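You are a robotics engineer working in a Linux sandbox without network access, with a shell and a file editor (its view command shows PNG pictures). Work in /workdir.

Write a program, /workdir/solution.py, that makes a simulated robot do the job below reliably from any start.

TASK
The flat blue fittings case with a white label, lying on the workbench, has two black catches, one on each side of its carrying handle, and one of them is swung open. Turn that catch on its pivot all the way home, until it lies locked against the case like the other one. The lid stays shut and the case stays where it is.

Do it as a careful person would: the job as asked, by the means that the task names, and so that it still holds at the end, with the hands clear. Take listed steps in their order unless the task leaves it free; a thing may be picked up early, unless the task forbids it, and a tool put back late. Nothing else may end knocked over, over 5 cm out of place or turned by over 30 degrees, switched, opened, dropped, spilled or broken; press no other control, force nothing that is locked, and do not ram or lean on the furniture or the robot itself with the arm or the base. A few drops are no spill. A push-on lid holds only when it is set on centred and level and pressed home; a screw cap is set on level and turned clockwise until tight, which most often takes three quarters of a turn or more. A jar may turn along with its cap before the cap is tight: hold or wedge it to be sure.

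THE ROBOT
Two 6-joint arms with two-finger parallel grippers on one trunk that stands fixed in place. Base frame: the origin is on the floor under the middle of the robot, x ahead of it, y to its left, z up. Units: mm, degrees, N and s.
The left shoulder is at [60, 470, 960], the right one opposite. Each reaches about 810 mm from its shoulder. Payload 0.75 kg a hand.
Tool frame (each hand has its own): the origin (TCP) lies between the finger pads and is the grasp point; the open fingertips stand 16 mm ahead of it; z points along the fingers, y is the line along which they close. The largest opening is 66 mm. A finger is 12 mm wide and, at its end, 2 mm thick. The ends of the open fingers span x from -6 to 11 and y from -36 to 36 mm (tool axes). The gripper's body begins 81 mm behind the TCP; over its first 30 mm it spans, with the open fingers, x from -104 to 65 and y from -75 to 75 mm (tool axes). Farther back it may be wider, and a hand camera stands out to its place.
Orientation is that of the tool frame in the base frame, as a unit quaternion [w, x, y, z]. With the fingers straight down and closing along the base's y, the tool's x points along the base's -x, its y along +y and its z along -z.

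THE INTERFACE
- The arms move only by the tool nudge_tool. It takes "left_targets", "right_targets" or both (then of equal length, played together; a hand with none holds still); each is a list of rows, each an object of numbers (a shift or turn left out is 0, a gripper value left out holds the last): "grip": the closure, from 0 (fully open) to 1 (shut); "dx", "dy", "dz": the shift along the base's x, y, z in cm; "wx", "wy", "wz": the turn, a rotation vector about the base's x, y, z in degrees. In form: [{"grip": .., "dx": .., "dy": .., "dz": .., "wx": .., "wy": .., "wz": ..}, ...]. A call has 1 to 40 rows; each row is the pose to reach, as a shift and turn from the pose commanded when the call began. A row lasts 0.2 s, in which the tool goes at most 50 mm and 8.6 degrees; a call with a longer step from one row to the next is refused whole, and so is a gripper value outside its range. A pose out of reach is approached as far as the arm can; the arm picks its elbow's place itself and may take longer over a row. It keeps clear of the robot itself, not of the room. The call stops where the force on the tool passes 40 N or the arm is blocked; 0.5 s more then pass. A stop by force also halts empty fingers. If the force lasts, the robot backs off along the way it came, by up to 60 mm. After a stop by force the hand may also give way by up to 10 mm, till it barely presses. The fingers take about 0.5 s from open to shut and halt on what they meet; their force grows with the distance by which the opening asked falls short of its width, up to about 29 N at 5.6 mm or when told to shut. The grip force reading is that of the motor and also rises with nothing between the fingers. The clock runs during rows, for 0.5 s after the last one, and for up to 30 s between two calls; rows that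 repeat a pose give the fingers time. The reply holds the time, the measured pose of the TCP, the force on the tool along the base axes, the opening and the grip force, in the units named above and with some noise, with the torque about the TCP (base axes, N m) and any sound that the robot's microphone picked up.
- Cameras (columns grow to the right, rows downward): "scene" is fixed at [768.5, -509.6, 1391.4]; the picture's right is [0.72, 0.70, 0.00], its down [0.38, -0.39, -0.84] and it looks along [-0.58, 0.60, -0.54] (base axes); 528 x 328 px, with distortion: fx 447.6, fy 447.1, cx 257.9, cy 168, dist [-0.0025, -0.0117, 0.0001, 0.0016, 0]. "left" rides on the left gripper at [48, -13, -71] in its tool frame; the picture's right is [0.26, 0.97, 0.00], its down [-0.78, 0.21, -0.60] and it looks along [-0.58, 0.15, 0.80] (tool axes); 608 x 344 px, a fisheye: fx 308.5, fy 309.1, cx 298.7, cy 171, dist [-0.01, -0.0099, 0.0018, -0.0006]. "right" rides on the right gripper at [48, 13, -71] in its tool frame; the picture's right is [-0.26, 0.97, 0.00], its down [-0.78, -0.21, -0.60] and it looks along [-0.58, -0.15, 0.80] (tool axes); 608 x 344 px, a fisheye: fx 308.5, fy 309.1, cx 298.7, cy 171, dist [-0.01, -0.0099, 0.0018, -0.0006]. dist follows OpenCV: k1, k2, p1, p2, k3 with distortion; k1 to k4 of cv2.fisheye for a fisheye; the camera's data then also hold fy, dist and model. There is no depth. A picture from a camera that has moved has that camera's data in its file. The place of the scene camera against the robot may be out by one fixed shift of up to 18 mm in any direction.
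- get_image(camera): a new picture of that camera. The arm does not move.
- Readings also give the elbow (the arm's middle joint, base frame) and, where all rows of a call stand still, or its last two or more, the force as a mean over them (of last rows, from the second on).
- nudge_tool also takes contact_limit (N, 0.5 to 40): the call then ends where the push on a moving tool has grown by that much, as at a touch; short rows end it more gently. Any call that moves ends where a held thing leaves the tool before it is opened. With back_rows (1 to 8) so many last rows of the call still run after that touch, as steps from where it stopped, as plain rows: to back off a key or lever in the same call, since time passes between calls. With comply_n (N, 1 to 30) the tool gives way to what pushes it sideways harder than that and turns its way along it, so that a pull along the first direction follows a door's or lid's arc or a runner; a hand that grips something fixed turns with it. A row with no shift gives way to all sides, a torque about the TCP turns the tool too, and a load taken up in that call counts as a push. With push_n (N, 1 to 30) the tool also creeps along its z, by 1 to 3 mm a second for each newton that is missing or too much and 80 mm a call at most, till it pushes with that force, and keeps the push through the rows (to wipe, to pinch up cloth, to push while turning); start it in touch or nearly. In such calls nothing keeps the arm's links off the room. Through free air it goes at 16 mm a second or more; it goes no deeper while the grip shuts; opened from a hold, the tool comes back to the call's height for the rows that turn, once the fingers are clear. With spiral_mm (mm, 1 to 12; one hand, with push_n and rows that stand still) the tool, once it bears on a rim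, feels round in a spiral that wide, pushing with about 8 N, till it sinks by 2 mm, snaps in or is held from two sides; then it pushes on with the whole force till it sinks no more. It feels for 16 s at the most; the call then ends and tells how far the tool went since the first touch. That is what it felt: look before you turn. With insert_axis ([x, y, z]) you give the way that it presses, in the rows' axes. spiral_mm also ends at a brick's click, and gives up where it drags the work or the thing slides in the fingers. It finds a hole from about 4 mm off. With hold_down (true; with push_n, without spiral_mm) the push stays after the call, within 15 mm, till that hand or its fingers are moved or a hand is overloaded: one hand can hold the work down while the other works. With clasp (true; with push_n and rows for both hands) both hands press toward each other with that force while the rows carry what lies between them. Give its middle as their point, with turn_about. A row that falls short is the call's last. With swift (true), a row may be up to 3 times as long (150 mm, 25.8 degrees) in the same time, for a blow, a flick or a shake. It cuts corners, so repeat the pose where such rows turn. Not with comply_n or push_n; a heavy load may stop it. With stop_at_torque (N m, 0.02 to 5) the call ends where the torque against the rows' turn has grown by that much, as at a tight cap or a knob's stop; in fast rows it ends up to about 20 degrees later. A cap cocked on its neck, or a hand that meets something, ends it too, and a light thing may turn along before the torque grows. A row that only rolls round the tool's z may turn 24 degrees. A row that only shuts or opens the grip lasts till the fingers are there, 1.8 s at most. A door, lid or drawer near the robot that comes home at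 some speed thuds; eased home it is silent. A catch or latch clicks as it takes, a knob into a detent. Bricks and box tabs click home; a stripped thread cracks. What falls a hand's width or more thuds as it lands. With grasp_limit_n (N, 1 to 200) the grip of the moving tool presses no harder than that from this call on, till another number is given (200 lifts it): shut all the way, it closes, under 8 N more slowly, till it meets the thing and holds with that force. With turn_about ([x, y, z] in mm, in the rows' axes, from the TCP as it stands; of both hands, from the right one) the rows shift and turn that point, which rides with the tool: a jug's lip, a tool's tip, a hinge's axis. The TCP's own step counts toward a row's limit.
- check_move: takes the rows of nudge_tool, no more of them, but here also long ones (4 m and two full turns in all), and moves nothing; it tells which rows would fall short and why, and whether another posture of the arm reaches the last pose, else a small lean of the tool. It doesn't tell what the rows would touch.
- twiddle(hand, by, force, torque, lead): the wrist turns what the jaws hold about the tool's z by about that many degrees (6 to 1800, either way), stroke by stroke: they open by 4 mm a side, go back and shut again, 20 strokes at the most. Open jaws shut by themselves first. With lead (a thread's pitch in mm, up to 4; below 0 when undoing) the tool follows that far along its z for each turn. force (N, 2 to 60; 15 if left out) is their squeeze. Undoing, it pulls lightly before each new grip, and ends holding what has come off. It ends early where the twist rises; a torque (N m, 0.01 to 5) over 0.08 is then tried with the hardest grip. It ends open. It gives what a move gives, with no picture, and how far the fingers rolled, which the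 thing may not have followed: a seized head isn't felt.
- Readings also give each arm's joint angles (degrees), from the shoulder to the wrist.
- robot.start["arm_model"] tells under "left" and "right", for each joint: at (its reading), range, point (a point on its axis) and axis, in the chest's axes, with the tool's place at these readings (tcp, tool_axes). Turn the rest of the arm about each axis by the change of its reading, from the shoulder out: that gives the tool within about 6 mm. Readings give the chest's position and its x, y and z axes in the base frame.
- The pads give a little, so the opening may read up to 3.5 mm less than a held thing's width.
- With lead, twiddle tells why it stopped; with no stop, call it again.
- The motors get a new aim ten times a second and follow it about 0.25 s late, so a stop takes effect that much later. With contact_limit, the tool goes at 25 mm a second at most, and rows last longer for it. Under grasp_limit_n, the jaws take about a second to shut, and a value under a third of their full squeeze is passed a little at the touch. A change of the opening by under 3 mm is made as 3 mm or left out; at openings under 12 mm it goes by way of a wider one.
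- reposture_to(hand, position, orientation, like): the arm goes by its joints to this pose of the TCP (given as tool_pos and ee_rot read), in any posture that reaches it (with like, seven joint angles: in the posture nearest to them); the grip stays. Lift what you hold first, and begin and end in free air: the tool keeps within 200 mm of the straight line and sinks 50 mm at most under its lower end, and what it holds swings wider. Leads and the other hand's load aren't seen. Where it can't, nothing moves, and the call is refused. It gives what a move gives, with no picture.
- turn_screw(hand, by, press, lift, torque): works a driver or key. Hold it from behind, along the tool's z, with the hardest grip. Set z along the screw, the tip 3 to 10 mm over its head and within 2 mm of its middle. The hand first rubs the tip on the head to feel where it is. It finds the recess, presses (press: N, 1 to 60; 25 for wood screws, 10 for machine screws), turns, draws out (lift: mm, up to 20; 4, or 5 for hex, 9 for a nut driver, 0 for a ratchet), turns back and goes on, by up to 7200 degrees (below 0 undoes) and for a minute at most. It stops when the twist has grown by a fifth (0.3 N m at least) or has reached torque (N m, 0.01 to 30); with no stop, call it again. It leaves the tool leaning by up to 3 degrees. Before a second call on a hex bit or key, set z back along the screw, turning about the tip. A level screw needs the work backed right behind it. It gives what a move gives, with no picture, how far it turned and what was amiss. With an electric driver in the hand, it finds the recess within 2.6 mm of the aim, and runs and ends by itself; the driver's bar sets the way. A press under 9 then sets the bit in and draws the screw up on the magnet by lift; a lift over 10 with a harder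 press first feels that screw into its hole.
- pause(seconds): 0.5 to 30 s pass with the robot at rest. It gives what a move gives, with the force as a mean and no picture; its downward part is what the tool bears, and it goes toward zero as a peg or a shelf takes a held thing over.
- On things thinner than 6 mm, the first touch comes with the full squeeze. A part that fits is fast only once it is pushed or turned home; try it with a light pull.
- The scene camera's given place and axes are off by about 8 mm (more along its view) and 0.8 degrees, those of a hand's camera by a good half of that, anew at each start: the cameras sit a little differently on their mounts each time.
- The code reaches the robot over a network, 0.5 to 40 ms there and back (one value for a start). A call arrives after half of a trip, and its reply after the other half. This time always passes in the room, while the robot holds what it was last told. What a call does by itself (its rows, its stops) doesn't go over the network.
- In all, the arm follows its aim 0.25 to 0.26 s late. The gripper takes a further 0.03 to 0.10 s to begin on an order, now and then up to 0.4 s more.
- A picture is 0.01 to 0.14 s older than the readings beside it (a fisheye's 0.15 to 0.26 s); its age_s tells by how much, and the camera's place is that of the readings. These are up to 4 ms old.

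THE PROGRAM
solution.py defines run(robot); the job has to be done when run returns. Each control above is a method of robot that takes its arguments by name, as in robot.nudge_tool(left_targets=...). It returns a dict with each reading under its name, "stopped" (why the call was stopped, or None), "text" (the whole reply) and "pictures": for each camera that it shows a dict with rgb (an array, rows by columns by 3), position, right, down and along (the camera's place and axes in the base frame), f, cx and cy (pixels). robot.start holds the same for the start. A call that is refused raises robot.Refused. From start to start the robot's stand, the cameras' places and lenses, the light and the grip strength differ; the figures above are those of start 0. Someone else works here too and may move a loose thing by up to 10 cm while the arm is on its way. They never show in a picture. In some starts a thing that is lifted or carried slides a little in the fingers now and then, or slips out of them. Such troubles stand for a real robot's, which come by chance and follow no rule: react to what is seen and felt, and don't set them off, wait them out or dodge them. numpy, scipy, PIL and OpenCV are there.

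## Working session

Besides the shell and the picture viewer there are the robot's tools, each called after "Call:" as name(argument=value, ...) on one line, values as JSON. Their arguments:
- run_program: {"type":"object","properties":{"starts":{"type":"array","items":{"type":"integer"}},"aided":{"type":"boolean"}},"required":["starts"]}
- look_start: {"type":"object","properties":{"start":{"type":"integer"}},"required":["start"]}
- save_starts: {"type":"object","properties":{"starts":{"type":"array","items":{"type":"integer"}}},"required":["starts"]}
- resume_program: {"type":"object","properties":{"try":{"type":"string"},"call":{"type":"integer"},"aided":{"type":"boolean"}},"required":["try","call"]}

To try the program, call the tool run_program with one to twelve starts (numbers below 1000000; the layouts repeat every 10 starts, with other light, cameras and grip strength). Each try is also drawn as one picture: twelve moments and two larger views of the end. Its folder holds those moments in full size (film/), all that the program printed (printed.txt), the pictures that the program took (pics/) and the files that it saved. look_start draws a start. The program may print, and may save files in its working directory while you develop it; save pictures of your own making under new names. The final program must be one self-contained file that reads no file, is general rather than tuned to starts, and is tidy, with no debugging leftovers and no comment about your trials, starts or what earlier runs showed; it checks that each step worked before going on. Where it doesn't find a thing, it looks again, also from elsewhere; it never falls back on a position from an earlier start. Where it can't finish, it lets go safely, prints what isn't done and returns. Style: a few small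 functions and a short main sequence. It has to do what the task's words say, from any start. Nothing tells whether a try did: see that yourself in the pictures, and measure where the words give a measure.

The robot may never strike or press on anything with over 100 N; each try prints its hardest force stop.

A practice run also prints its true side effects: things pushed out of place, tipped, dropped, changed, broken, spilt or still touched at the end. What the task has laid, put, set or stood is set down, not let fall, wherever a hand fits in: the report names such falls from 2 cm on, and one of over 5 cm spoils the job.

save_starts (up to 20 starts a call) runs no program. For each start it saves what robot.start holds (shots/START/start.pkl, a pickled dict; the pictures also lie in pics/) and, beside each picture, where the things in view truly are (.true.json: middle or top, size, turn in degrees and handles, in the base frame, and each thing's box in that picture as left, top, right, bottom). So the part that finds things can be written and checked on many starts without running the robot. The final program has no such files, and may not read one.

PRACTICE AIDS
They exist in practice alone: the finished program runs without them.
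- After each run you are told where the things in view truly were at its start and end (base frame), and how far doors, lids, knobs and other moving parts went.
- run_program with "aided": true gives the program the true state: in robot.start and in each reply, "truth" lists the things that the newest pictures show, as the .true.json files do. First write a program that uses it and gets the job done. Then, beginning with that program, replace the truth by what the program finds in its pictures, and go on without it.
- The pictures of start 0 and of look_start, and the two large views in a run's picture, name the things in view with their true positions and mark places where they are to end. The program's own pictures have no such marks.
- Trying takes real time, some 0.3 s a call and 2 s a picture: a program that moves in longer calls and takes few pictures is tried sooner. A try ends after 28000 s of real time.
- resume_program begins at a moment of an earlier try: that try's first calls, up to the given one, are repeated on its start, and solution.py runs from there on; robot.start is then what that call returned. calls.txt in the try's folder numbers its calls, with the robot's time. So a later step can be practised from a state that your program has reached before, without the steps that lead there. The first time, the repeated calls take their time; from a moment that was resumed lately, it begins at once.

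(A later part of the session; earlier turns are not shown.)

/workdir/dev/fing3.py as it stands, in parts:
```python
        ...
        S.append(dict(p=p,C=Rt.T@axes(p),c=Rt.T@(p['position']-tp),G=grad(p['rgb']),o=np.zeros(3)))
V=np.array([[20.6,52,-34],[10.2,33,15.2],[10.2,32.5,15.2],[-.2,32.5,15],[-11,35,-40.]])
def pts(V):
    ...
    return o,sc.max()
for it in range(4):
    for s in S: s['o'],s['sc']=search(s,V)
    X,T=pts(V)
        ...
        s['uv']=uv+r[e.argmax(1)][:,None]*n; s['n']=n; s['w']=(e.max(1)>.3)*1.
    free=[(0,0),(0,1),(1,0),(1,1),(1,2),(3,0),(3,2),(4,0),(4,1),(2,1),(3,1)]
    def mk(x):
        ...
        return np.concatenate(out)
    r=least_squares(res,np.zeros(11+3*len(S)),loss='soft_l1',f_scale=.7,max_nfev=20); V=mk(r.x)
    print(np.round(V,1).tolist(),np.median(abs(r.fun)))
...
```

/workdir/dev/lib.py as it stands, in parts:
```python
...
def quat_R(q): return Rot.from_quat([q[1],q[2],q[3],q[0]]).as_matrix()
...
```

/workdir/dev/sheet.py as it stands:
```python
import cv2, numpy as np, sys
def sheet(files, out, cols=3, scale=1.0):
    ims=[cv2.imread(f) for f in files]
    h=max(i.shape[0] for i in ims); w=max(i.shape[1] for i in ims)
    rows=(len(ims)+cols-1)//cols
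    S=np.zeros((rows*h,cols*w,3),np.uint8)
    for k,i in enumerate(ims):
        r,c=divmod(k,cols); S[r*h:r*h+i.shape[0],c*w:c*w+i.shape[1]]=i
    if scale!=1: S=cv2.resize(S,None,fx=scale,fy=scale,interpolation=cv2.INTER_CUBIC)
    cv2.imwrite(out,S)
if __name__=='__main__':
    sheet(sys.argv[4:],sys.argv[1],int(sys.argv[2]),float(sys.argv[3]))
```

```bash
cd /workdir; python3 - <<'E'
s=open('dev/fing3.py').read()
s=s.replace("V=np.array([[20.6,52,-34],[10.2,33,15.2],[10.2,32.5,15.2],[-.2,32.5,15],[-11,35,-40.]])","V=np.array([[18.5,53.4,-29],[9.1,34.7,15.9],[9.1,33,15.9],[-.6,33,15.3],[-18.8,37.9,-36.]])")
s=s.replace(",(2,1),(3,1)]","]").replace("x[:11]","x[:9]").replace("x[11:]","x[9:]").replace("zeros(11+","zeros(9+").replace("range(4):\n    for s in S: s['o']","range(2):\n    for s in S: s['o']")
open('dev/fing3.py','w').write(s)
E
python3 dev/fing3.py | cut -c1-300
cat > dev/core.py <<'E'
from itertools import product
import pickle

import cv2
import numpy as np
from scipy.ndimage import map_coordinates
from scipy.optimize import least_squares
from scipy.spatial.transform import Rotation

BLUE, BLACK = 1, 2
PIVOT = np.array([-4.0, 100, 30])
FINGER = np.array([[18.5, 53.4, -29], [9.1, 34.7, 15.9], [9.1, 33, 15.9], [-0.6, 33, 15.3], [-18.8, 37.9, -36]])
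CORNERS = np.array(list(product((-1.0, 1.0), repeat=3)))
BALL = np.array([v / np.linalg.norm(v) for v in product((-1, 0, 1), repeat=3) if any(v)])

def turn(v): return Rotation.from_rotvec(v, degrees=True).as_matrix()
def axes(pic): return np.array([pic['right'], pic['down'], pic['along']], float).T
def project(pic, c):
    r = np.hypot(c[..., 0], c[..., 1]) + 1e-9
    t = np.arctan2(r, c[..., 2])
    if pic['model'] == 'fisheye':
        s = t * np.polyval([*pic['dist'][::-1], 1], t * t) / r
    else:
        t = np.tan(np.minimum(t, 1))
        s = t * np.polyval([*pic['dist'][1::-1], 1], t * t) / r
    return c[..., :2] * s[..., None] * [pic['f'], pic['fy']] + [pic['cx'], pic['cy']]
def sample(img, uv, order=1, cval=0): return map_coordinates(img, [uv[..., 1], uv[..., 0]], order=order, cval=cval)
def normals(pic, c, along):
    uv = project(pic, c); t = project(pic, c + 0.01 * along) - uv
    return uv, np.stack([t[:, 1], -t[:, 0]], 1) / (np.linalg.norm(t, axis=1)[:, None] + 1e-12)
def block(lo, hi, r=0):
    lo, hi = np.array(lo, float), np.array(hi, float)
    c = (lo + hi) / 2 + CORNERS * ((hi - lo) / 2 - r)
    return (c[:, None] + r * BALL).reshape(-1, 3) if r else c
def catch_parts(side, angle):
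    shapes = block([-10.3, -18, -2], [-7, 18, 44]), block([-7, -18, 33], [0, 18, 37]), block([-3, -18, -3], [3, 18, 3], 1)
    return [(BLACK, v @ turn([0, -angle, 0]).T + PIVOT * [1, side, 1]) for v in shapes]
def case_parts(angles):
    parts = [(BLUE, block([0, -150, 0], [228, 150, 55], 7)), (BLUE, block([1, -152.5, 56], [227, 152.5, 70.4], 7))]
    bar = np.array([[-3, 45, 28.4], [-25, 45, 28.4], [-32, 42, 28.4], [-34.7, 35, 28.4]])
    bar = np.vstack([bar, bar[::-1] * [1, -1, 1]])
    parts += [(BLACK, np.minimum(np.vstack([a + 6 * BALL, b + 6 * BALL]), [0, 99, 99])) for a, b in zip(bar, bar[1:])]
    return parts + [p for side, angle in angles.items() for p in catch_parts(side, angle)]
def draw(pic, parts, R, t):
    labels = np.zeros(pic['rgb'].shape[:2], np.uint8); edges = []
    for kind, v in parts:
        c = v @ R.T + t
        flat = c @ Rotation.align_vectors([[0, 0, 1]], [c.mean(0)])[0].as_matrix().T
        flat = flat[:, :2] / np.maximum(flat[:, 2:], 1)
        hull = cv2.convexHull(flat.astype(np.float32), returnPoints=False)[:, 0]
        X = np.vstack([np.linspace(v[i], v[j], min(150, int(100 * np.linalg.norm(flat[i] - flat[j])) + 1), endpoint=False) for i, j in zip(hull, np.roll(hull, -1))])
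        cv2.fillPoly(labels, [np.round(16 * project(pic, X @ R.T + t)).astype(np.int32)], kind, shift=4)
        step = np.roll(X, -1, 0) - X; X = X + step / 2
        edges.append((np.full(len(X), kind), X, *normals(pic, X @ R.T + t, step @ R.T)))
    return labels, [np.concatenate(e) for e in zip(*edges)]
def blueness(pic):
    rgb = pic['rgb'].astype(np.float32)
    return cv2.GaussianBlur(rgb[..., 2] - rgb[..., 0], (0, 0), 0.8)
def match_edges(pic, parts, R, t, reach, hidden):
    labels, (kind, X, uv, n) = draw(pic, parts, R, t)
    inside, outside = sample(labels, uv - 1.8 * n, 0, 9), sample(labels, uv + 2.2 * n, 0, 9)
    seen = (inside == kind) & (outside < kind) & (sample(hidden, uv, 0, 1) == 0)
    X, uv, n, outside = X[seen], uv[seen], n[seen], outside[seen]
    s = np.arange(-reach - 1, reach + 1.1, 0.5)
    profile = sample(blueness(pic), uv[:, None] + s[:, None] * n[:, None], cval=np.nan)
    rise = np.nan_to_num(profile[:, 4:] - profile[:, :-4]) * np.where(outside == BLUE, 1, -1)[:, None]
    at, top = rise.argmax(1), rise.max(1)
    w = np.maximum(rise - 0.6 * top[:, None], 0) * (abs(np.arange(rise.shape[1]) - at[:, None]) <= 4)
    off = (w * s[2:-2]).sum(1) / (w.sum(1) + 1e-9)
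    good = (top > 6) & (at > 0) & (at < rise.shape[1] - 1)
    return X[good], (uv + off[:, None] * n)[good], n[good], len(X)
def slide(pic, parts, R, t, hidden, far=50):
    labels, _ = draw(pic, parts, R, t)
    ring = cv2.dilate(labels, np.ones((25, 25), np.uint8)) > 0
    pattern = np.where(labels == BLUE, 1.0, -1.0 * ring).astype(np.float32)
    blue = np.clip((blueness(pic) - 20) / 20, -1, 1) * (hidden == 0)
    score = cv2.matchTemplate(np.pad(blue, far), pattern, cv2.TM_CCORR)
    du, dv = np.array(cv2.minMaxLoc(score)[3]) - far
    Q = turn(np.degrees([-dv / pic['f'], du / pic['f'], 0]))
    return Q @ R, Q @ t
def fit_pose(pic, parts, R, t, hidden, reaches=(14, 10, 6, 4, 3, 3)):
    for reach in reaches:
        X, uv, n, total = match_edges(pic, parts, R, t, reach, hidden)
        def misfit(x):
            return np.r_[((project(pic, X @ (R @ turn(x[:3])).T + t + x[3:]) - uv) * n).sum(1), 0.5 * x[:3], 0.1 * x[3:]]
        best = least_squares(misfit, np.zeros(6), loss='cauchy', f_scale=reach / 4)
        R, t = R @ turn(best.x[:3]), t + best.x[3:]
    return R, t, (abs(best.fun[:-6]) < 1.2).sum(), total
def finger_outline():
    X = np.vstack([np.linspace(FINGER[i], FINGER[i + 1], n) for i, n in ((0, 20), (2, 10), (3, 20))])
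    along = np.repeat(np.diff(FINGER, axis=0)[[0, 2, 3]], (20, 10, 20), 0)
    return np.vstack([X, X * [1, -1, 1]]), np.vstack([along, along * [1, -1, 1]])
def find_mount(pics, C, c):
    X, along = finger_outline(); pic = pics[0]
    smooth = [cv2.GaussianBlur(np.sqrt(p['rgb'].astype(np.float32)), (0, 0), 1) for p in pics]
    grads = [np.stack([cv2.Sobel(s, -1, 1, 0), cv2.Sobel(s, -1, 0, 1)], -1) for s in smooth]
    for step, half in ((1.25, 14), (0.25, 6)):
        n = normals(pic, (X - c) @ C, along @ C)[1]
        tries = c + step * np.array(list(product(range(-half, half + 1), repeat=3)))
        u, v = np.moveaxis(np.round(project(pic, (X - tries[:, None]) @ C)).astype(int), -1, 0)
        u, v = np.clip(u, 0, smooth[0].shape[1] - 1), np.clip(v, 0, smooth[0].shape[0] - 1)
        edge = np.array([np.linalg.norm((g[v, u] * n[:, None]).sum(-1), axis=-1) for g in grads])
        score = (edge / (edge + 3)).mean((0, 2)); c = tries[score.argmax()]
    return c, score.max()
def finger_mask(pic, C, c, grip=0):
    body = np.vstack([FINGER, [[23, 36, -42], [23, 66, -42], [18, 36, -66], [18, 70, -66], [-25, 38, -62]]]) - [0, 33 * grip, 0]
    tip = np.vstack([FINGER, [[18, 36, -29]]]) - [0, 33 * grip, 0]
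    root = np.array([[18, 36, -29], [18.5, 54, -29], [26, 36, -43], [26, 62, -43], [22, 38, -62], [22, 70, -62], [-19, 38, -36], [-25, 38, -62]]) - [0, 33 * grip, 0]
    labels, _ = draw(pic, [(1, v * [1, s, 1]) for v in (tip, root) for s in (1, -1)], C.T, -C.T @ c)
    return cv2.dilate(labels, np.ones((11, 11), np.uint8))
E
cat > dev/t1.py <<'E'
import sys; sys.path.insert(0,'dev')
from core import *
from lib import quat_R
def show(pic,P,R,t,hid,s=1):
    im=pic['rgb'][...,::-1].copy()
    cs,_=cv2.findContours(hid,cv2.RETR_LIST,cv2.CHAIN_APPROX_NONE); cv2.drawContours(im,cs,-1,(255,0,255),1)
    lab,(kind,X,uv,n)=draw(pic,P,R,t)
    ins=sample(lab,uv-1.8*n,0,9); outs=sample(lab,uv+2.2*n,0,9)
    for p in uv[(ins==kind)&(outs<kind)]: cv2.circle(im,tuple(np.round(p*16).astype(int)),6,(0,255,0),-1,cv2.LINE_AA,4)
    return im
if __name__=='__main__':
  d=pickle.load(open('shots/0/start.pkl','rb'))
  p=d['pictures']['right']; Rt=quat_R(d['right_ee_rot']); tp=np.array(d['right_tool_pos'])
  C=Rt.T@axes(p); c0=Rt.T@(p['position']-tp)
  L=pickle.load(open('runs/004_start0/log.pkl','rb'))
  pics=[r['pictures']['right'] for r in L]
  for q in pics[:4]: print(find_mount([q],C,c0))
  c,sc=find_mount(pics[:4],C,c0)
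  ims=[]
  for i,p in enumerate(pics):
    A=axes(p); R,t=A.T,A.T@(np.array([550,-200,860.])-p['position']); P=case_parts({1:70,-1:0})
    hid=finger_mask(p,C,c,i==8)
    R,t=slide(p,P,R,t,hid); R,t,k,n=fit_pose(p,P,R,t,hid)
    print(i,k,n,np.round(np.array([550,-200,860.])-R.T@t-p['position'],1),np.round(Rotation.from_matrix(R.T@A.T).as_rotvec(degrees=True),1))
    ims.append(show(p,P,R,t,hid))
  cv2.imwrite('dev/a.png',np.vstack([np.hstack(ims[i:i+3]) for i in range(0,12,3)]))
E
time python3 dev/t1.py
```

```text
[[18.5, 53.2, -29.0], [9.1, 35.1, 15.5], [9.1, 33.0, 15.5], [-0.7, 33.0, 15.4], [-18.6, 37.8, -36.0]] 0.39633594872982825
[[18.5, 53.2, -29.0], [9.2, 35.0, 15.5], [9.2, 33.0, 15.5], [-0.7, 33.0, 15.4], [-18.6, 37.8, -36.0]] 0.3893519201342801
[ 0.   0.9 -0.2] [3.8 3.2 5. ]
[([-2.0, 0.0, 1.25], 0.74), ([2.0, 1.25, -0.25], 0.73), ([2.25, 2.0, 5.25], 0.71), ([-6.0, -2.5, 3.75], 0.68), ([1.5, 1.75, -2.5], 0.67), ([6.75, -5.75, -13.0], 0.7), ([-2.75, 2.25, 5.0], 0.7), ([-9.75, 4.75, 8.25], 0.74), ([-3.25, 3.75, 5.75], 0.74), ([-1.0, -1.0, -4.75], 0.73), ([1.0, -0.25, -7.0]
(array([ 50.51758341,  14.32431244, -71.5458526 ]), np.float64(0.7035904991226893))
(array([ 50.51758341,  14.32431244, -71.2958526 ]), np.float64(0.7745712263907478))
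(array([ 50.51758341,  14.57431244, -71.5458526 ]), np.float64(0.7058399957388114))
(array([ 50.51758341,  14.32431244, -72.0458526 ]), np.float64(0.7231260071222355))
0 353 369 [-6.8 -0.7 -0.2] [ 2.7 -0.7  0.9]
1 546 625 [-4.8 -0.   2. ] [2.5 0.1 0.8]
2 389 438 [-5.2  2.1  2. ] [2.  0.8 0.6]
3 408 464 [-9.7 -1.3 -0.9] [0.3 3.  0.5]
4 399 576 [-9.8 -5.5  2.3] [-1.   5.3 -0.2]
5 184 215 [-4.5 -7.6 -5.8] [-0.7  2.3 -0.1]
6 327 431 [-3.7 -7.4 -3.6] [-0.2  1.2 -0.2]
7 339 473 [-4.4 -7.6 -2.6] [-0.4  1.3 -0.5]
8 333 479 [-3.6 -7.1 -3.1] [-0.4  1.3 -0.5]
9 289 445 [-2.  -8.5 -2.2] [-0.4  0.6 -2. ]
10 433 551 [-5.7 -4.9 -2.8] [-0.7  1.4 -1.2]
11 377 449 [-2.7 -4.6 -4.1] [-1.   1.5 -1.5]
real	0m4.689s
user	0m4.370s
sys	0m0.441s
```

View /workdir/dev/a.png

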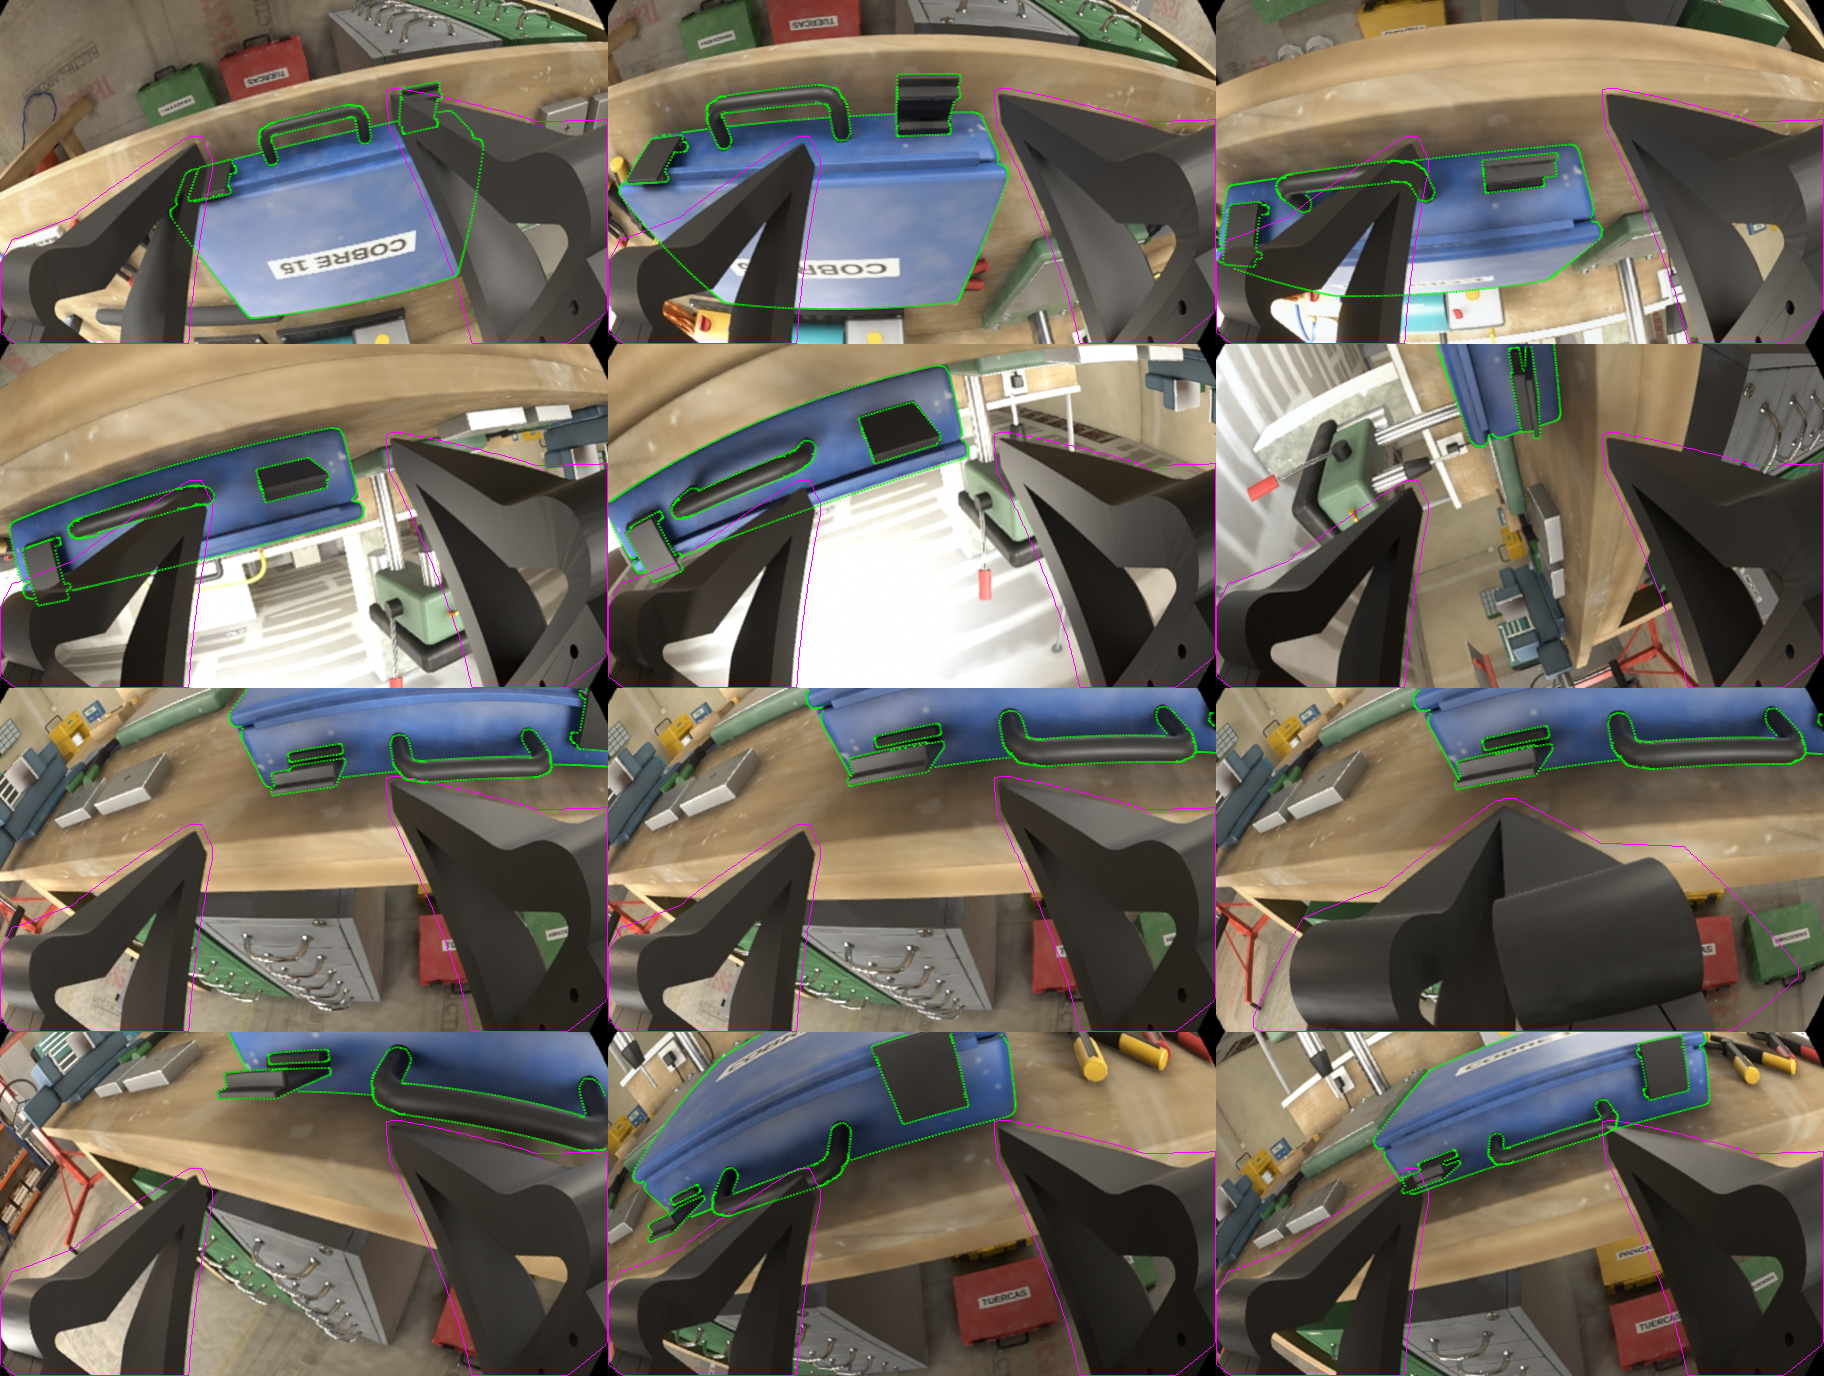

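```bash
cd /workdir; cat > dev/hand.py <<'E'

TIP = np.array([0, 0, 15.5])
LOG = []
def pointing(az, pitch): return turn([0, 0, az]) @ turn([0, pitch - 90, 0]) @ np.diag([-1.0, 1, -1])
def thing(r, name):
    for t in r.get('truth', []):
        if t['name'].endswith(name): return t
class Hand:
    def __init__(s, robot, side):
        s.robot, s.side, s.reply, s.grip = robot, side, robot.start, 0
        pic = robot.start['pictures'][side]
        s.C, s.c = s.R.T @ axes(pic), s.R.T @ (pic['position'] - s.reply[side + '_tool_pos'])
        s.pics = [pic]; s.cR = s.R; s.cp = s.tip
    @property
    def R(s): return Rotation.from_quat(np.roll(s.reply[s.side + '_ee_rot'], -1)).as_matrix()
    @property
    def tip(s): return s.reply[s.side + '_tool_pos'] + s.R @ TIP
    @property
    def F(s): return np.array(s.reply[s.side + '_wrist_force'])
    def move(s, d, w=(0, 0, 0), grip=None, step=25, **kw):
        d, w = np.array(d, float), np.array(w, float)
        s.grip = s.grip if grip is None else grip
        n = int(max(np.linalg.norm(d) / step, np.linalg.norm(w) / 7)) + 1
        rows = [dict(zip(('dx', 'dy', 'dz', 'wx', 'wy', 'wz', 'grip'), map(float, np.r_[d / 10 * k / n, w * k / n, s.grip]))) for k in [*range(1, n + 1), n]]
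        s.reply = r = s.robot.nudge_tool(**{s.side + '_targets': rows}, **kw)
        s.cp = s.cp + d
        s.note(r); return r
    def note(s, r):
        c = thing(r, 'left catch'); k = thing(r, 'fittings case'); o = 'right' if s.side == 'left' else 'left'
        rel = np.round(s.in_case(), 1) if hasattr(s, 'origin') else None
        print(s.side[0], r['time'], 'tip', np.round(s.tip, 1), 'rel', rel, 'lag', np.round(s.tip - s.cp, 1), 'F', s.F, round(np.linalg.norm(s.F)), 'other', r[o + '_wrist_force'], '|', c and c['now'], k and (k['centre'][:2], k['yaw']), r['stopped'] or '', {k: v for k, v in r.items() if 'sound' in k or 'hear' in k or 'press' in k})
    def goto(s, p, R=None, **kw):
        R = s.cR if R is None else R
        d = (p - R @ TIP) - (s.cp - s.cR @ TIP); w = Rotation.from_matrix(R @ s.cR.T).as_rotvec(degrees=True)
        s.cp = p - d; s.cR = R
        return s.move(d, w, **kw)
    def in_case(s): return s.H.T @ (s.tip - s.origin)
    def at(s, q): return s.origin + s.H @ q
    def settle(s, q, tol=2.5, tries=4, **kw):
        for _ in range(tries):
            e = s.at(q) - s.tip
            if np.linalg.norm(e) < tol: break
            s.move(e, **kw)
    def look(s, angles, update=True):
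        r = s.robot.get_image(camera=s.side); pic = r['pictures'][s.side]
        if s.grip == 0 and len(s.pics) < 3:
            s.pics.append(pic); s.c, sc = find_mount(s.pics, s.C, s.c); print('mount', s.c.round(1), sc)
        A = axes(pic); hid = finger_mask(pic, s.C, s.c, s.grip); P = case_parts(angles)
        tipcam = s.C.T @ (TIP - s.c)
        R, t = A.T @ s.H, tipcam + A.T @ (s.origin - s.tip)
        LOG.append(dict(pic=pic, R=R, t=t, hid=hid, C=s.C, c=s.c, grip=s.grip, truth=r.get('truth'), tip=s.tip, side=s.side))
        R, t = slide(pic, P, R, t, hid); R, t, k, n = fit_pose(pic, P, R, t, hid)
        q = R.T @ (tipcam - t); W = A @ R
        H = turn([0, 0, np.degrees(np.arctan2(W[1, 0] - W[0, 1], W[0, 0] + W[1, 1]))])
        print('  LOOK', s.side, k, n, 'tip in case', q.round(1), 'diff to expected', (q - s.in_case()).round(1), 'origin', (s.tip - H @ q).round(1), 'rot', Rotation.from_matrix(W).as_rotvec(degrees=True).round(1))
        if update: s.H, s.origin = H, s.tip - H @ q
E
cat > dev/ex4.py <<'E'
def run(robot):
    a=Hand(robot,'left'); h=Hand(robot,'right')
    h.origin=np.array(thing(robot.start,'left catch')['pivot'])-PIVOT; h.H=np.eye(3)
    ang={1:70,-1:0}
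    h.goto(h.at([-60,-40,170]),pointing(25,60)); h.look(ang)
    h.goto(h.at([35,20,100]),grip=1); h.settle([35,20,88])
    rad=h.tip-[60,-470,0]; rad[2]=0; rad/=np.linalg.norm(rad)
    ax=np.array([0,0,-1])-.2*rad
    h.reply=robot.nudge_tool(right_targets=[dict(dz=0)]*15,push_n=20,insert_axis=[float(v) for v in ax],hold_down=True); h.note(h.reply)
    a.origin,a.H=h.origin,h.H; a.reply=h.reply
    P=PIVOT
    a.goto(a.at(P+[-110,50,70]),pointing(-35,28)); a.look(ang)
    a.goto(a.at(P+[-75,20,10])); a.look(ang)
    a.goto(a.at(P+[-70,15,-8]),grip=1); a.settle(P+[-70,15,-8]);
    a.settle(P+[-36,0,-9],step=8); a.look(ang,False)
    for q in ([-34,0,4],[-28,0,18],[-20,0,28],[-14,0,34]):
        a.settle(P+q,tol=4,step=6)
    a.look({1:5,-1:0},False)
    for i in range(14):
        r=a.move([2.5,0,0],step=2)
        if r['stopped'] or 'click' in r['text']: print(r['text']); break
    a.look({1:0,-1:0},False)
    a.move([-60,20,10]); a.move([0,0,0],grip=0); a.look({1:0,-1:0},False)
    h.move(-ax*110)
    pickle.dump(LOG,open('log.pkl','wb'))
E
cat dev/core.py dev/hand.py dev/ex4.py > solution.py
```

```text
(no output)
```

Call:
run_program(starts=[4], aided=true)

```text
start 4: the program ran to its end; ended at 41 s after 34 calls; force stops 1, the hardest at 40 N; side effects: none; picture: runs/007_start4/film.png
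truly, at the start (base frame, mm): copper fittings case left catch middle [571.0, -50.0, 890.0], turned to 70.0 degrees (shut 0.0, open 70.0); copper fittings case right catch middle [588.0, -250.0, 913.0], turned to 0.0 degrees (shut 0.0, open 70.0); copper fittings case lid middle [708.0, -150.0, 923.0], turned to -0.0 degrees (shut 0.0, open 110.0); fittings case middle [687.0, -150.0, 887.0], turned -90.0 degrees; second clamp jaw middle [691.0, -387.0, 871.0], turned to -0.0 degrees (shut 0.0, open 36.0); aluminium foot block middle [650.0, 180.0, 870.0], turned -87.0 degrees; spring clamp middle [699.0, -416.0, 870.0], turned 2.0 degrees
truly, at the end (base frame, mm): copper fittings case left catch middle [592.0, -51.0, 912.0], turned to 5.5 degrees (shut 0.0, open 70.0); copper fittings case lid middle [712.0, -154.0, 923.0], turned to -0.0 degrees (shut 0.0, open 110.0); fittings case middle [691.0, -153.0, 887.0], turned -91.0 degrees; copper fittings case right catch middle [589.0, -251.0, 913.0], turned to 0.0 degrees (shut 0.0, open 70.0); aluminium foot block middle [650.0, 180.0, 870.0], turned -87.0 degrees; spring clamp middle [873.0, -20.0, 870.0], turned -85.0 degrees; second clamp jaw middle [691.0, -387.0, 871.0], turned to -0.0 degrees (shut 0.0, open 36.0); first clamp jaw middle [902.0, -11.0, 871.0], turned to -0.0 degrees (shut 0.0, open 36.0); spring clamp middle [699.0, -416.0, 870.0], turned 2.0 degrees; aluminium foot block middle [650.0, 300.0, 870.0], turned -89.0 degrees; vacuum pump switch middle [1000.0, -145.0, 954.0], turned to -0.0 degrees (shut 0.0, open 44.0); foam backer rod offcut middle [895.0, -370.0, 878.0]; third clamp jaw middle [703.0, -480.0, 871.0], turned to -0.0 degrees (shut 0.0, open 36.0); spring clamp middle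 [707.0, -509.0, 870.0], turned -6.0 degrees; pillar drill switch middle [840.0, 220.0, 1174.0], turned to -0.0 degrees (shut 0.0, open 44.0); drill chuck middle [910.0, 220.0, 1034.0], turned to 0.0 degrees (shut 0.0, open 360.0)
truly, parts that move: copper fittings case left catch turns from 0 (shut) to 70 (open) degrees: 70 at the start, 4.4 to 70 on the way, 5.5 at the end; copper fittings case right catch turns from 0 (shut) to 70 (open) degrees: 0 at the start, 0 to 0 on the way, 0 at the end; copper fittings case lid turns from 0 (shut) to 110 (open) degrees: -0 at the start, -0 to -0 on the way, -0 at the end; second clamp jaw turns from 0 (shut) to 36 (open) degrees: -0 at the start, -0 to -0 on the way, -0 at the end; third clamp jaw turns from 0 (shut) to 36 (open) degrees: -0 at the start, -0 to -0 on the way, -0 at the end; first clamp jaw turns from 0 (shut) to 36 (open) degrees: -0 at the start, -0 to -0 on the way, -0 at the end; vacuum pump switch turns from 0 (shut) to 44 (open) degrees: -0 at the start, -0 to -0 on the way, -0 at the end; second top drawer slides from 0 (shut) to 315 (open) mm: 0 at the start, 0 to 0 on the way, 0 at the end
[-20.2 -13.5 -17.8] F [-17.    8.2   1.2] 19 other [21.1, 10.9, 28.1] | 4.6 ([689.0, -151.0], -91.0)  {'right_still pressing with': 20}
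  LOOK left 380 515 tip in case [-19.9 104.3  65.9] diff to expected [ 1.2  7.5 -2.1] origin [ 617.1 -134.2  858.9] rot [-3.7  4.   2.6]
l 36.5 tip [594.2 -32.4 928.8] rel [-19.5  95.2  72. ] lag [-20.9 -14.9 -13.7] F [-25.   19.9  -0.6] 32 other [21.0, 11.7, 29.1] | 4.4 ([690.0, -152.0], -91.0)  {'right_still pressing with': 20}
l 37.1 tip [594.3 -32.4 929. ] rel [-19.4  95.2  72.2] lag [-23.3 -14.9 -13.5] F [ 1.7 -0.7  0.4] 2 other [7.6, 4.8, 2.2] | 5.5 ([691.0, -153.0], -91.0) stopped in row 1 (right hand): the force on the tool passed its limit at 40 N (the readings are from after the stop); the commanded pose is now the measured one {}
time: 37.1
left_tool_pos: [583.7, -24.1, 936.6]
left_ee_rot: [0.475, 0.276, 0.819, -0.167]
left_wrist_force: [1.7, -0.7, 0.4]
left_ft_torque: [-0.18, -0.07, -0.08]
left_width: 0.0
left_grasp_force: 20.5
left_joint angles: [45.0, 47.0, 0.0, 59.6, -25.2, 14.5, 28.7]
left_elbow: [243.7, 286.1, 1121.2]
right_tool_pos: [627.2, -130.0, 949.9]
right_ee_rot: [0.3, -0.208, 0.928, 0.076]
right_wrist_force: [7.6, 4.8, 2.2]
right_ft_torque: [-0.02, 0.15, -0.02]
right_width: 0.0
right_grasp_force: 0.1
right_joint angles: [31.8, 42.1, 0.0, 53.9, -4.0, 48.1, 8.2]
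right_elbow: [268.0, -340.8, 1142.9]
left joints allow a turn about the tool's z of: [200.0, -150.0]
chest position: [0.0, 0.0, 959.9]
chest axes: [[1.0, 0.0, 0.0], [0.0, 1.0, 0.0], [0.0, 0.0, 1.0]]
stops so far: 1, the hardest at 40 N
stopped in row 1 (right hand): the force on the tool passed its limit at 40 N (the readings are from after the stop); the commanded pose is now the measured one
  LOOK left 325 522 tip in case [-19.8 104.4  70. ] diff to expected [-0.5  9.2 -2.1] origin [ 617.7 -136.1  858.9] rot [-3.8  3.3  1.9]
l 38.6 tip [536.9 -10.1 924.3] rel [-75.  121.7  67.5] lag [-20.8 -12.6 -28.2] F [ 11.3 -15.1  -8.9] 21 other [7.3, 5.5, 3.2] | 5.5 ([691.0, -153.0], -91.0)  {}
l 39.9 tip [535.4 -10.3 924.1] rel [-76.5 121.6  67.3] lag [-22.2 -12.8 -28.4] F [  8.3 -12.   -8.5] 17 other [6.7, 6.0, 3.1] | 5.5 ([691.0, -153.0], -91.0)  {}
  LOOK left 320 441 tip in case [-80.1 124.3  66.4] diff to expected [-3.6  2.8 -0.9] origin [ 621.1 -130.9  857.7] rot [-3.3  3.2  2.6]
r 41.4 tip [ 649.3 -118.3 1019.3] rel [ 50.3  27.  159.1] lag [ -6.6  -6.9 -44.1] F [-16.4  -9.8  -4.4] 20 other [7.9, -11.9, -8.8] | 5.5 ([691.0, -153.0], -91.0)  {}
```

```bash
cd /workdir; head -48 runs/007_start4/printed.txt | cut -c1-220; python3 dev/sheet.py dev/a.png 3 1 $(ls runs/007_start4/pics/*.png | tail -n +4)
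```

```text
r 2.4 tip [ 537.2 -190.7 1027.8] rel [-62.8 -40.7 167.8] lag [-2.8 -0.7 -2.2] F [-16.3  -8.8  -5.7] 19 other [0.8, -2.3, 2.7] | 70.0 ([687.0, -150.0], -90.0)  {}
mount [ 47.1  11.6 -75.5] 0.753207175121623
  LOOK right 415 479 tip in case [-63.9 -42.  167.5] diff to expected [-1.1 -1.3 -0.3] origin [ 599.8 -146.8  860.3] rot [-0.1 -0.8  1.7]
r 5.3 tip [ 631.5 -128.9  955.1] rel [32.2 17.  94.9] lag [-2.7 -3.1 -5.1] F [-28.2 -18.2  -7.9] 34 other [1.9, -2.0, 3.0] | 70.0 ([687.0, -150.0], -90.0)  {}
r 6.2 tip [ 633.3 -127.2  947. ] rel [34.1 18.5 86.7] lag [-3.6 -4.6 -6.4] F [-27.4 -17.2  -5.2] 33 other [1.3, -1.3, 1.7] | 70.0 ([687.0, -150.0], -90.0)  {}
r 9.7 tip [ 633.6 -127.2  936.3] rel [34.4 18.6 76. ] lag [ -3.3  -4.6 -17.1] F [19.6 11.  26.4] 35 other [0.1, -2.0, 0.6] | 70.0 ([688.0, -150.0], -90.0)  {'right_still pressing with': 20}
l 12.7 tip [ 4.812e+02 -7.000e-01  9.651e+02] rel [-114.2  149.6  104.8] lag [-0.2 -0.4  4.8] F [-0.6 -2.3  4.5] 5 other [17.1, 10.6, 27.1] | 70.0 ([688.0, -150.0], -90.0)  {'right_still pressing with': 20}
mount [ 45.4  -9.3 -65.7] 0.7943682483611219
  LOOK left 351 471 tip in case [-128.9  132.   108.8] diff to expected [-14.7 -17.6   4. ] origin [ 617.4 -125.2  856.3] rot [-2.9  3.5  3.2]
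l 15.1 tip [527.8  -6.1 893.7] rel [-82.7 124.   37.4] lag [-3.9  3.8 -2.6] F [-10.4   9.3   7.8] 16 other [14.7, 7.2, 26.7] | 70.0 ([688.0, -150.0], -90.0)  {'right_still pressing with': 20}
mount [ 45.4  -9.3 -65.7] 0.7828624553539968
  LOOK left 343 365 tip in case [-83.8 126.4  36.9] diff to expected [-1.1  2.3 -0.5] origin [ 620.7 -125.9  856.8] rot [-3.1  3.2  4.2]
l 17.4 tip [534.  -14.4 875.9] rel [-78.3 117.6  19.1] lag [-4.4  2.3 -2.9] F [-9.5  9.3  6.2] 15 other [18.9, 11.3, 28.1] | 70.0 ([688.0, -150.0], -90.0)  {'right_still pressing with': 20}
l 18.4 tip [538.8 -15.7 879.2] rel [-73.5 115.9  22.4] lag [-4.   3.2 -2.5] F [-11.6   9.6   7.3] 17 other [17.7, 10.4, 27.4] | 70.0 ([688.0, -150.0], -90.0)  {'right_still pressing with': 20}
l 20.1 tip [571.7 -29.3 874.1] rel [-41.7  99.9  17.3] lag [-5.7  3.  -6.2] F [-11.7  11.    8.2] 18 other [15.8, 9.0, 26.2] | 69.1 ([688.0, -150.0], -90.0)  {'right_still pressing with': 20}
l 21.1 tip [572.9 -29.7 875.6] rel [-40.6  99.5  18.8] lag [-6.3  2.5 -8.4] F [-12.9  12.5   8.3] 20 other [16.3, 9.3, 26.9] | 65.6 ([688.0, -150.0], -90.0)  {'right_still pressing with': 20}
  LOOK left 223 267 tip in case [-39.1 102.5  18. ] diff to expected [ 1.5  3.  -0.8] origin [ 618.1 -129.6  857.6] rot [-3.6  2.4  3.5]
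l 22.5 tip [573.8 -29.5 876.7] rel [-39.6  99.6  19.9] lag [ -7.9   2.  -22.4] F [-4.6  7.4  1.2] 9 other [13.9, 7.7, 26.5] | 63.3 ([688.0, -150.0], -90.0)  {'right_still pressing with': 20}
l 23.8 tip [575.5 -29.2 879.8] rel [-37.9  99.8  23. ] lag [ -7.8   1.8 -33.4] F [-2.1  3.7 -5.7] 7 other [19.7, 12.3, 28.5] | 58.3 ([688.0, -150.0], -90.0)  {'right_still pressing with': 20}
l 25.0 tip [576.9 -27.  884.6] rel [-36.3 101.9  27.9] lag [ -6.3   3.7 -39.5] F [-0.3  0.6 -8.4] 8 other [17.8, 10.4, 28.2] | 53.4 ([688.0, -150.0], -90.0)  {'right_still pressing with': 20}
l 26.1 tip [578.4 -27.3 892.4] rel [-34.9 101.4  35.6] lag [ -3.3   5.4 -38. ] F [  1.2  -0.1 -10.1] 10 other [15.3, 9.3, 28.2] | 43.2 ([688.0, -150.0], -90.0)  {'right_still pressing with': 20}
l 27.4 tip [581.  -30.7 905.2] rel [-32.5  97.9  48.4] lag [ -3.6   3.2 -37.6] F [ 0.5  1.4 -8.1] 8 other [13.7, 9.2, 26.6] | 27.3 ([688.0, -150.0], -90.0)  {'right_still pressing with': 20}
l 28.8 tip [588.7 -30.1 918.8] rel [-24.8  97.9  62. ] lag [ -4.3   1.  -33.6] F [-1.9  3.  -6.7] 8 other [14.7, 9.2, 26.4] | 5.5 ([688.0, -150.0], -90.0)  {'right_still pressing with': 20}
l 29.7 tip [590.  -29.5 919.7] rel [-23.5  98.3  62.9] lag [ -3.6  -0.6 -28.7] F [ 13.6 -19.   -4.6] 24 other [15.3, 8.2, 27.4] | 5.4 ([688.0, -150.0], -90.0)  {'right_still pressing with': 20}
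l 30.6 tip [590.3 -27.2 916. ] rel [-23.  100.6  59.2] lag [ -2.7   0.1 -27.5] F [ 14.8 -18.3  -4.6] 24 other [13.2, 7.4, 27.1] | 5.5 ([688.0, -150.0], -90.0)  {'right_still pressing with': 20}
l 31.8 tip [590.3 -30.9 922.4] rel [-23.3  97.   65.6] lag [ -7.8  -3.3 -25.9] F [-10.4  10.7  -4.1] 15 other [12.0, 7.0, 26.8] | 5.1 ([688.0, -150.0], -90.0)  {'right_still pressing with': 20}
l 32.9 tip [590.4 -30.9 922.8] rel [-23.2  96.9  66. ] lag [-12.7  -6.7 -24. ] F [-7.9  2.6 -0.1] 8 other [13.2, 7.1, 27.2] | 5.0 ([688.0, -150.0], -90.0)  {'right_still pressing with': 20}
l 34.1 tip [590.7 -30.8 923. ] rel [-22.8  97.   66.3] lag [-17.3 -10.  -21.7] F [-18.2  11.5   0.6] 22 other [12.6, 7.4, 26.8] | 4.8 ([688.0, -150.0], -90.0)  {'right_still pressing with': 20}
l 35.2 tip [592.4 -31.  924.7] rel [-21.2  96.7  67.9] lag [-20.2 -13.5 -17.8] F [-17.    8.2   1.2] 19 other [21.1, 10.9, 28.1] | 4.6 ([689.0, -151.0], -91.0)  {'right_still pressing with': 20}
  LOOK left 380 515 tip in case [-19.9 104.3  65.9] diff to expected [ 1.2  7.5 -2.1] origin [ 617.1 -134.2  858.9] rot [-3.7  4.   2.6]
l 36.5 tip [594.2 -32.4 928.8] rel [-19.5  95.2  72. ] lag [-20.9 -14.9 -13.7] F [-25.   19.9  -0.6] 32 other [21.0, 11.7, 29.1] | 4.4 ([690.0, -152.0], -91.0)  {'right_still pressing with': 20}
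l 37.1 tip [594.3 -32.4 929. ] rel [-19.4  95.2  72.2] lag [-23.3 -14.9 -13.5] F [ 1.7 -0.7  0.4] 2 other [7.6, 4.8, 2.2] | 5.5 ([691.0, -153.0], -91.0) stopped in row 1 (right hand): the force on the tool passed its lim
time: 37.1
left_tool_pos: [583.7, -24.1, 936.6]
left_ee_rot: [0.475, 0.276, 0.819, -0.167]
left_wrist_force: [1.7, -0.7, 0.4]
left_ft_torque: [-0.18, -0.07, -0.08]
left_width: 0.0
left_grasp_force: 20.5
left_joint angles: [45.0, 47.0, 0.0, 59.6, -25.2, 14.5, 28.7]
left_elbow: [243.7, 286.1, 1121.2]
right_tool_pos: [627.2, -130.0, 949.9]
right_ee_rot: [0.3, -0.208, 0.928, 0.076]
right_wrist_force: [7.6, 4.8, 2.2]
right_ft_torque: [-0.02, 0.15, -0.02]
right_width: 0.0
right_grasp_force: 0.1
right_joint angles: [31.8, 42.1, 0.0, 53.9, -4.0, 48.1, 8.2]
```

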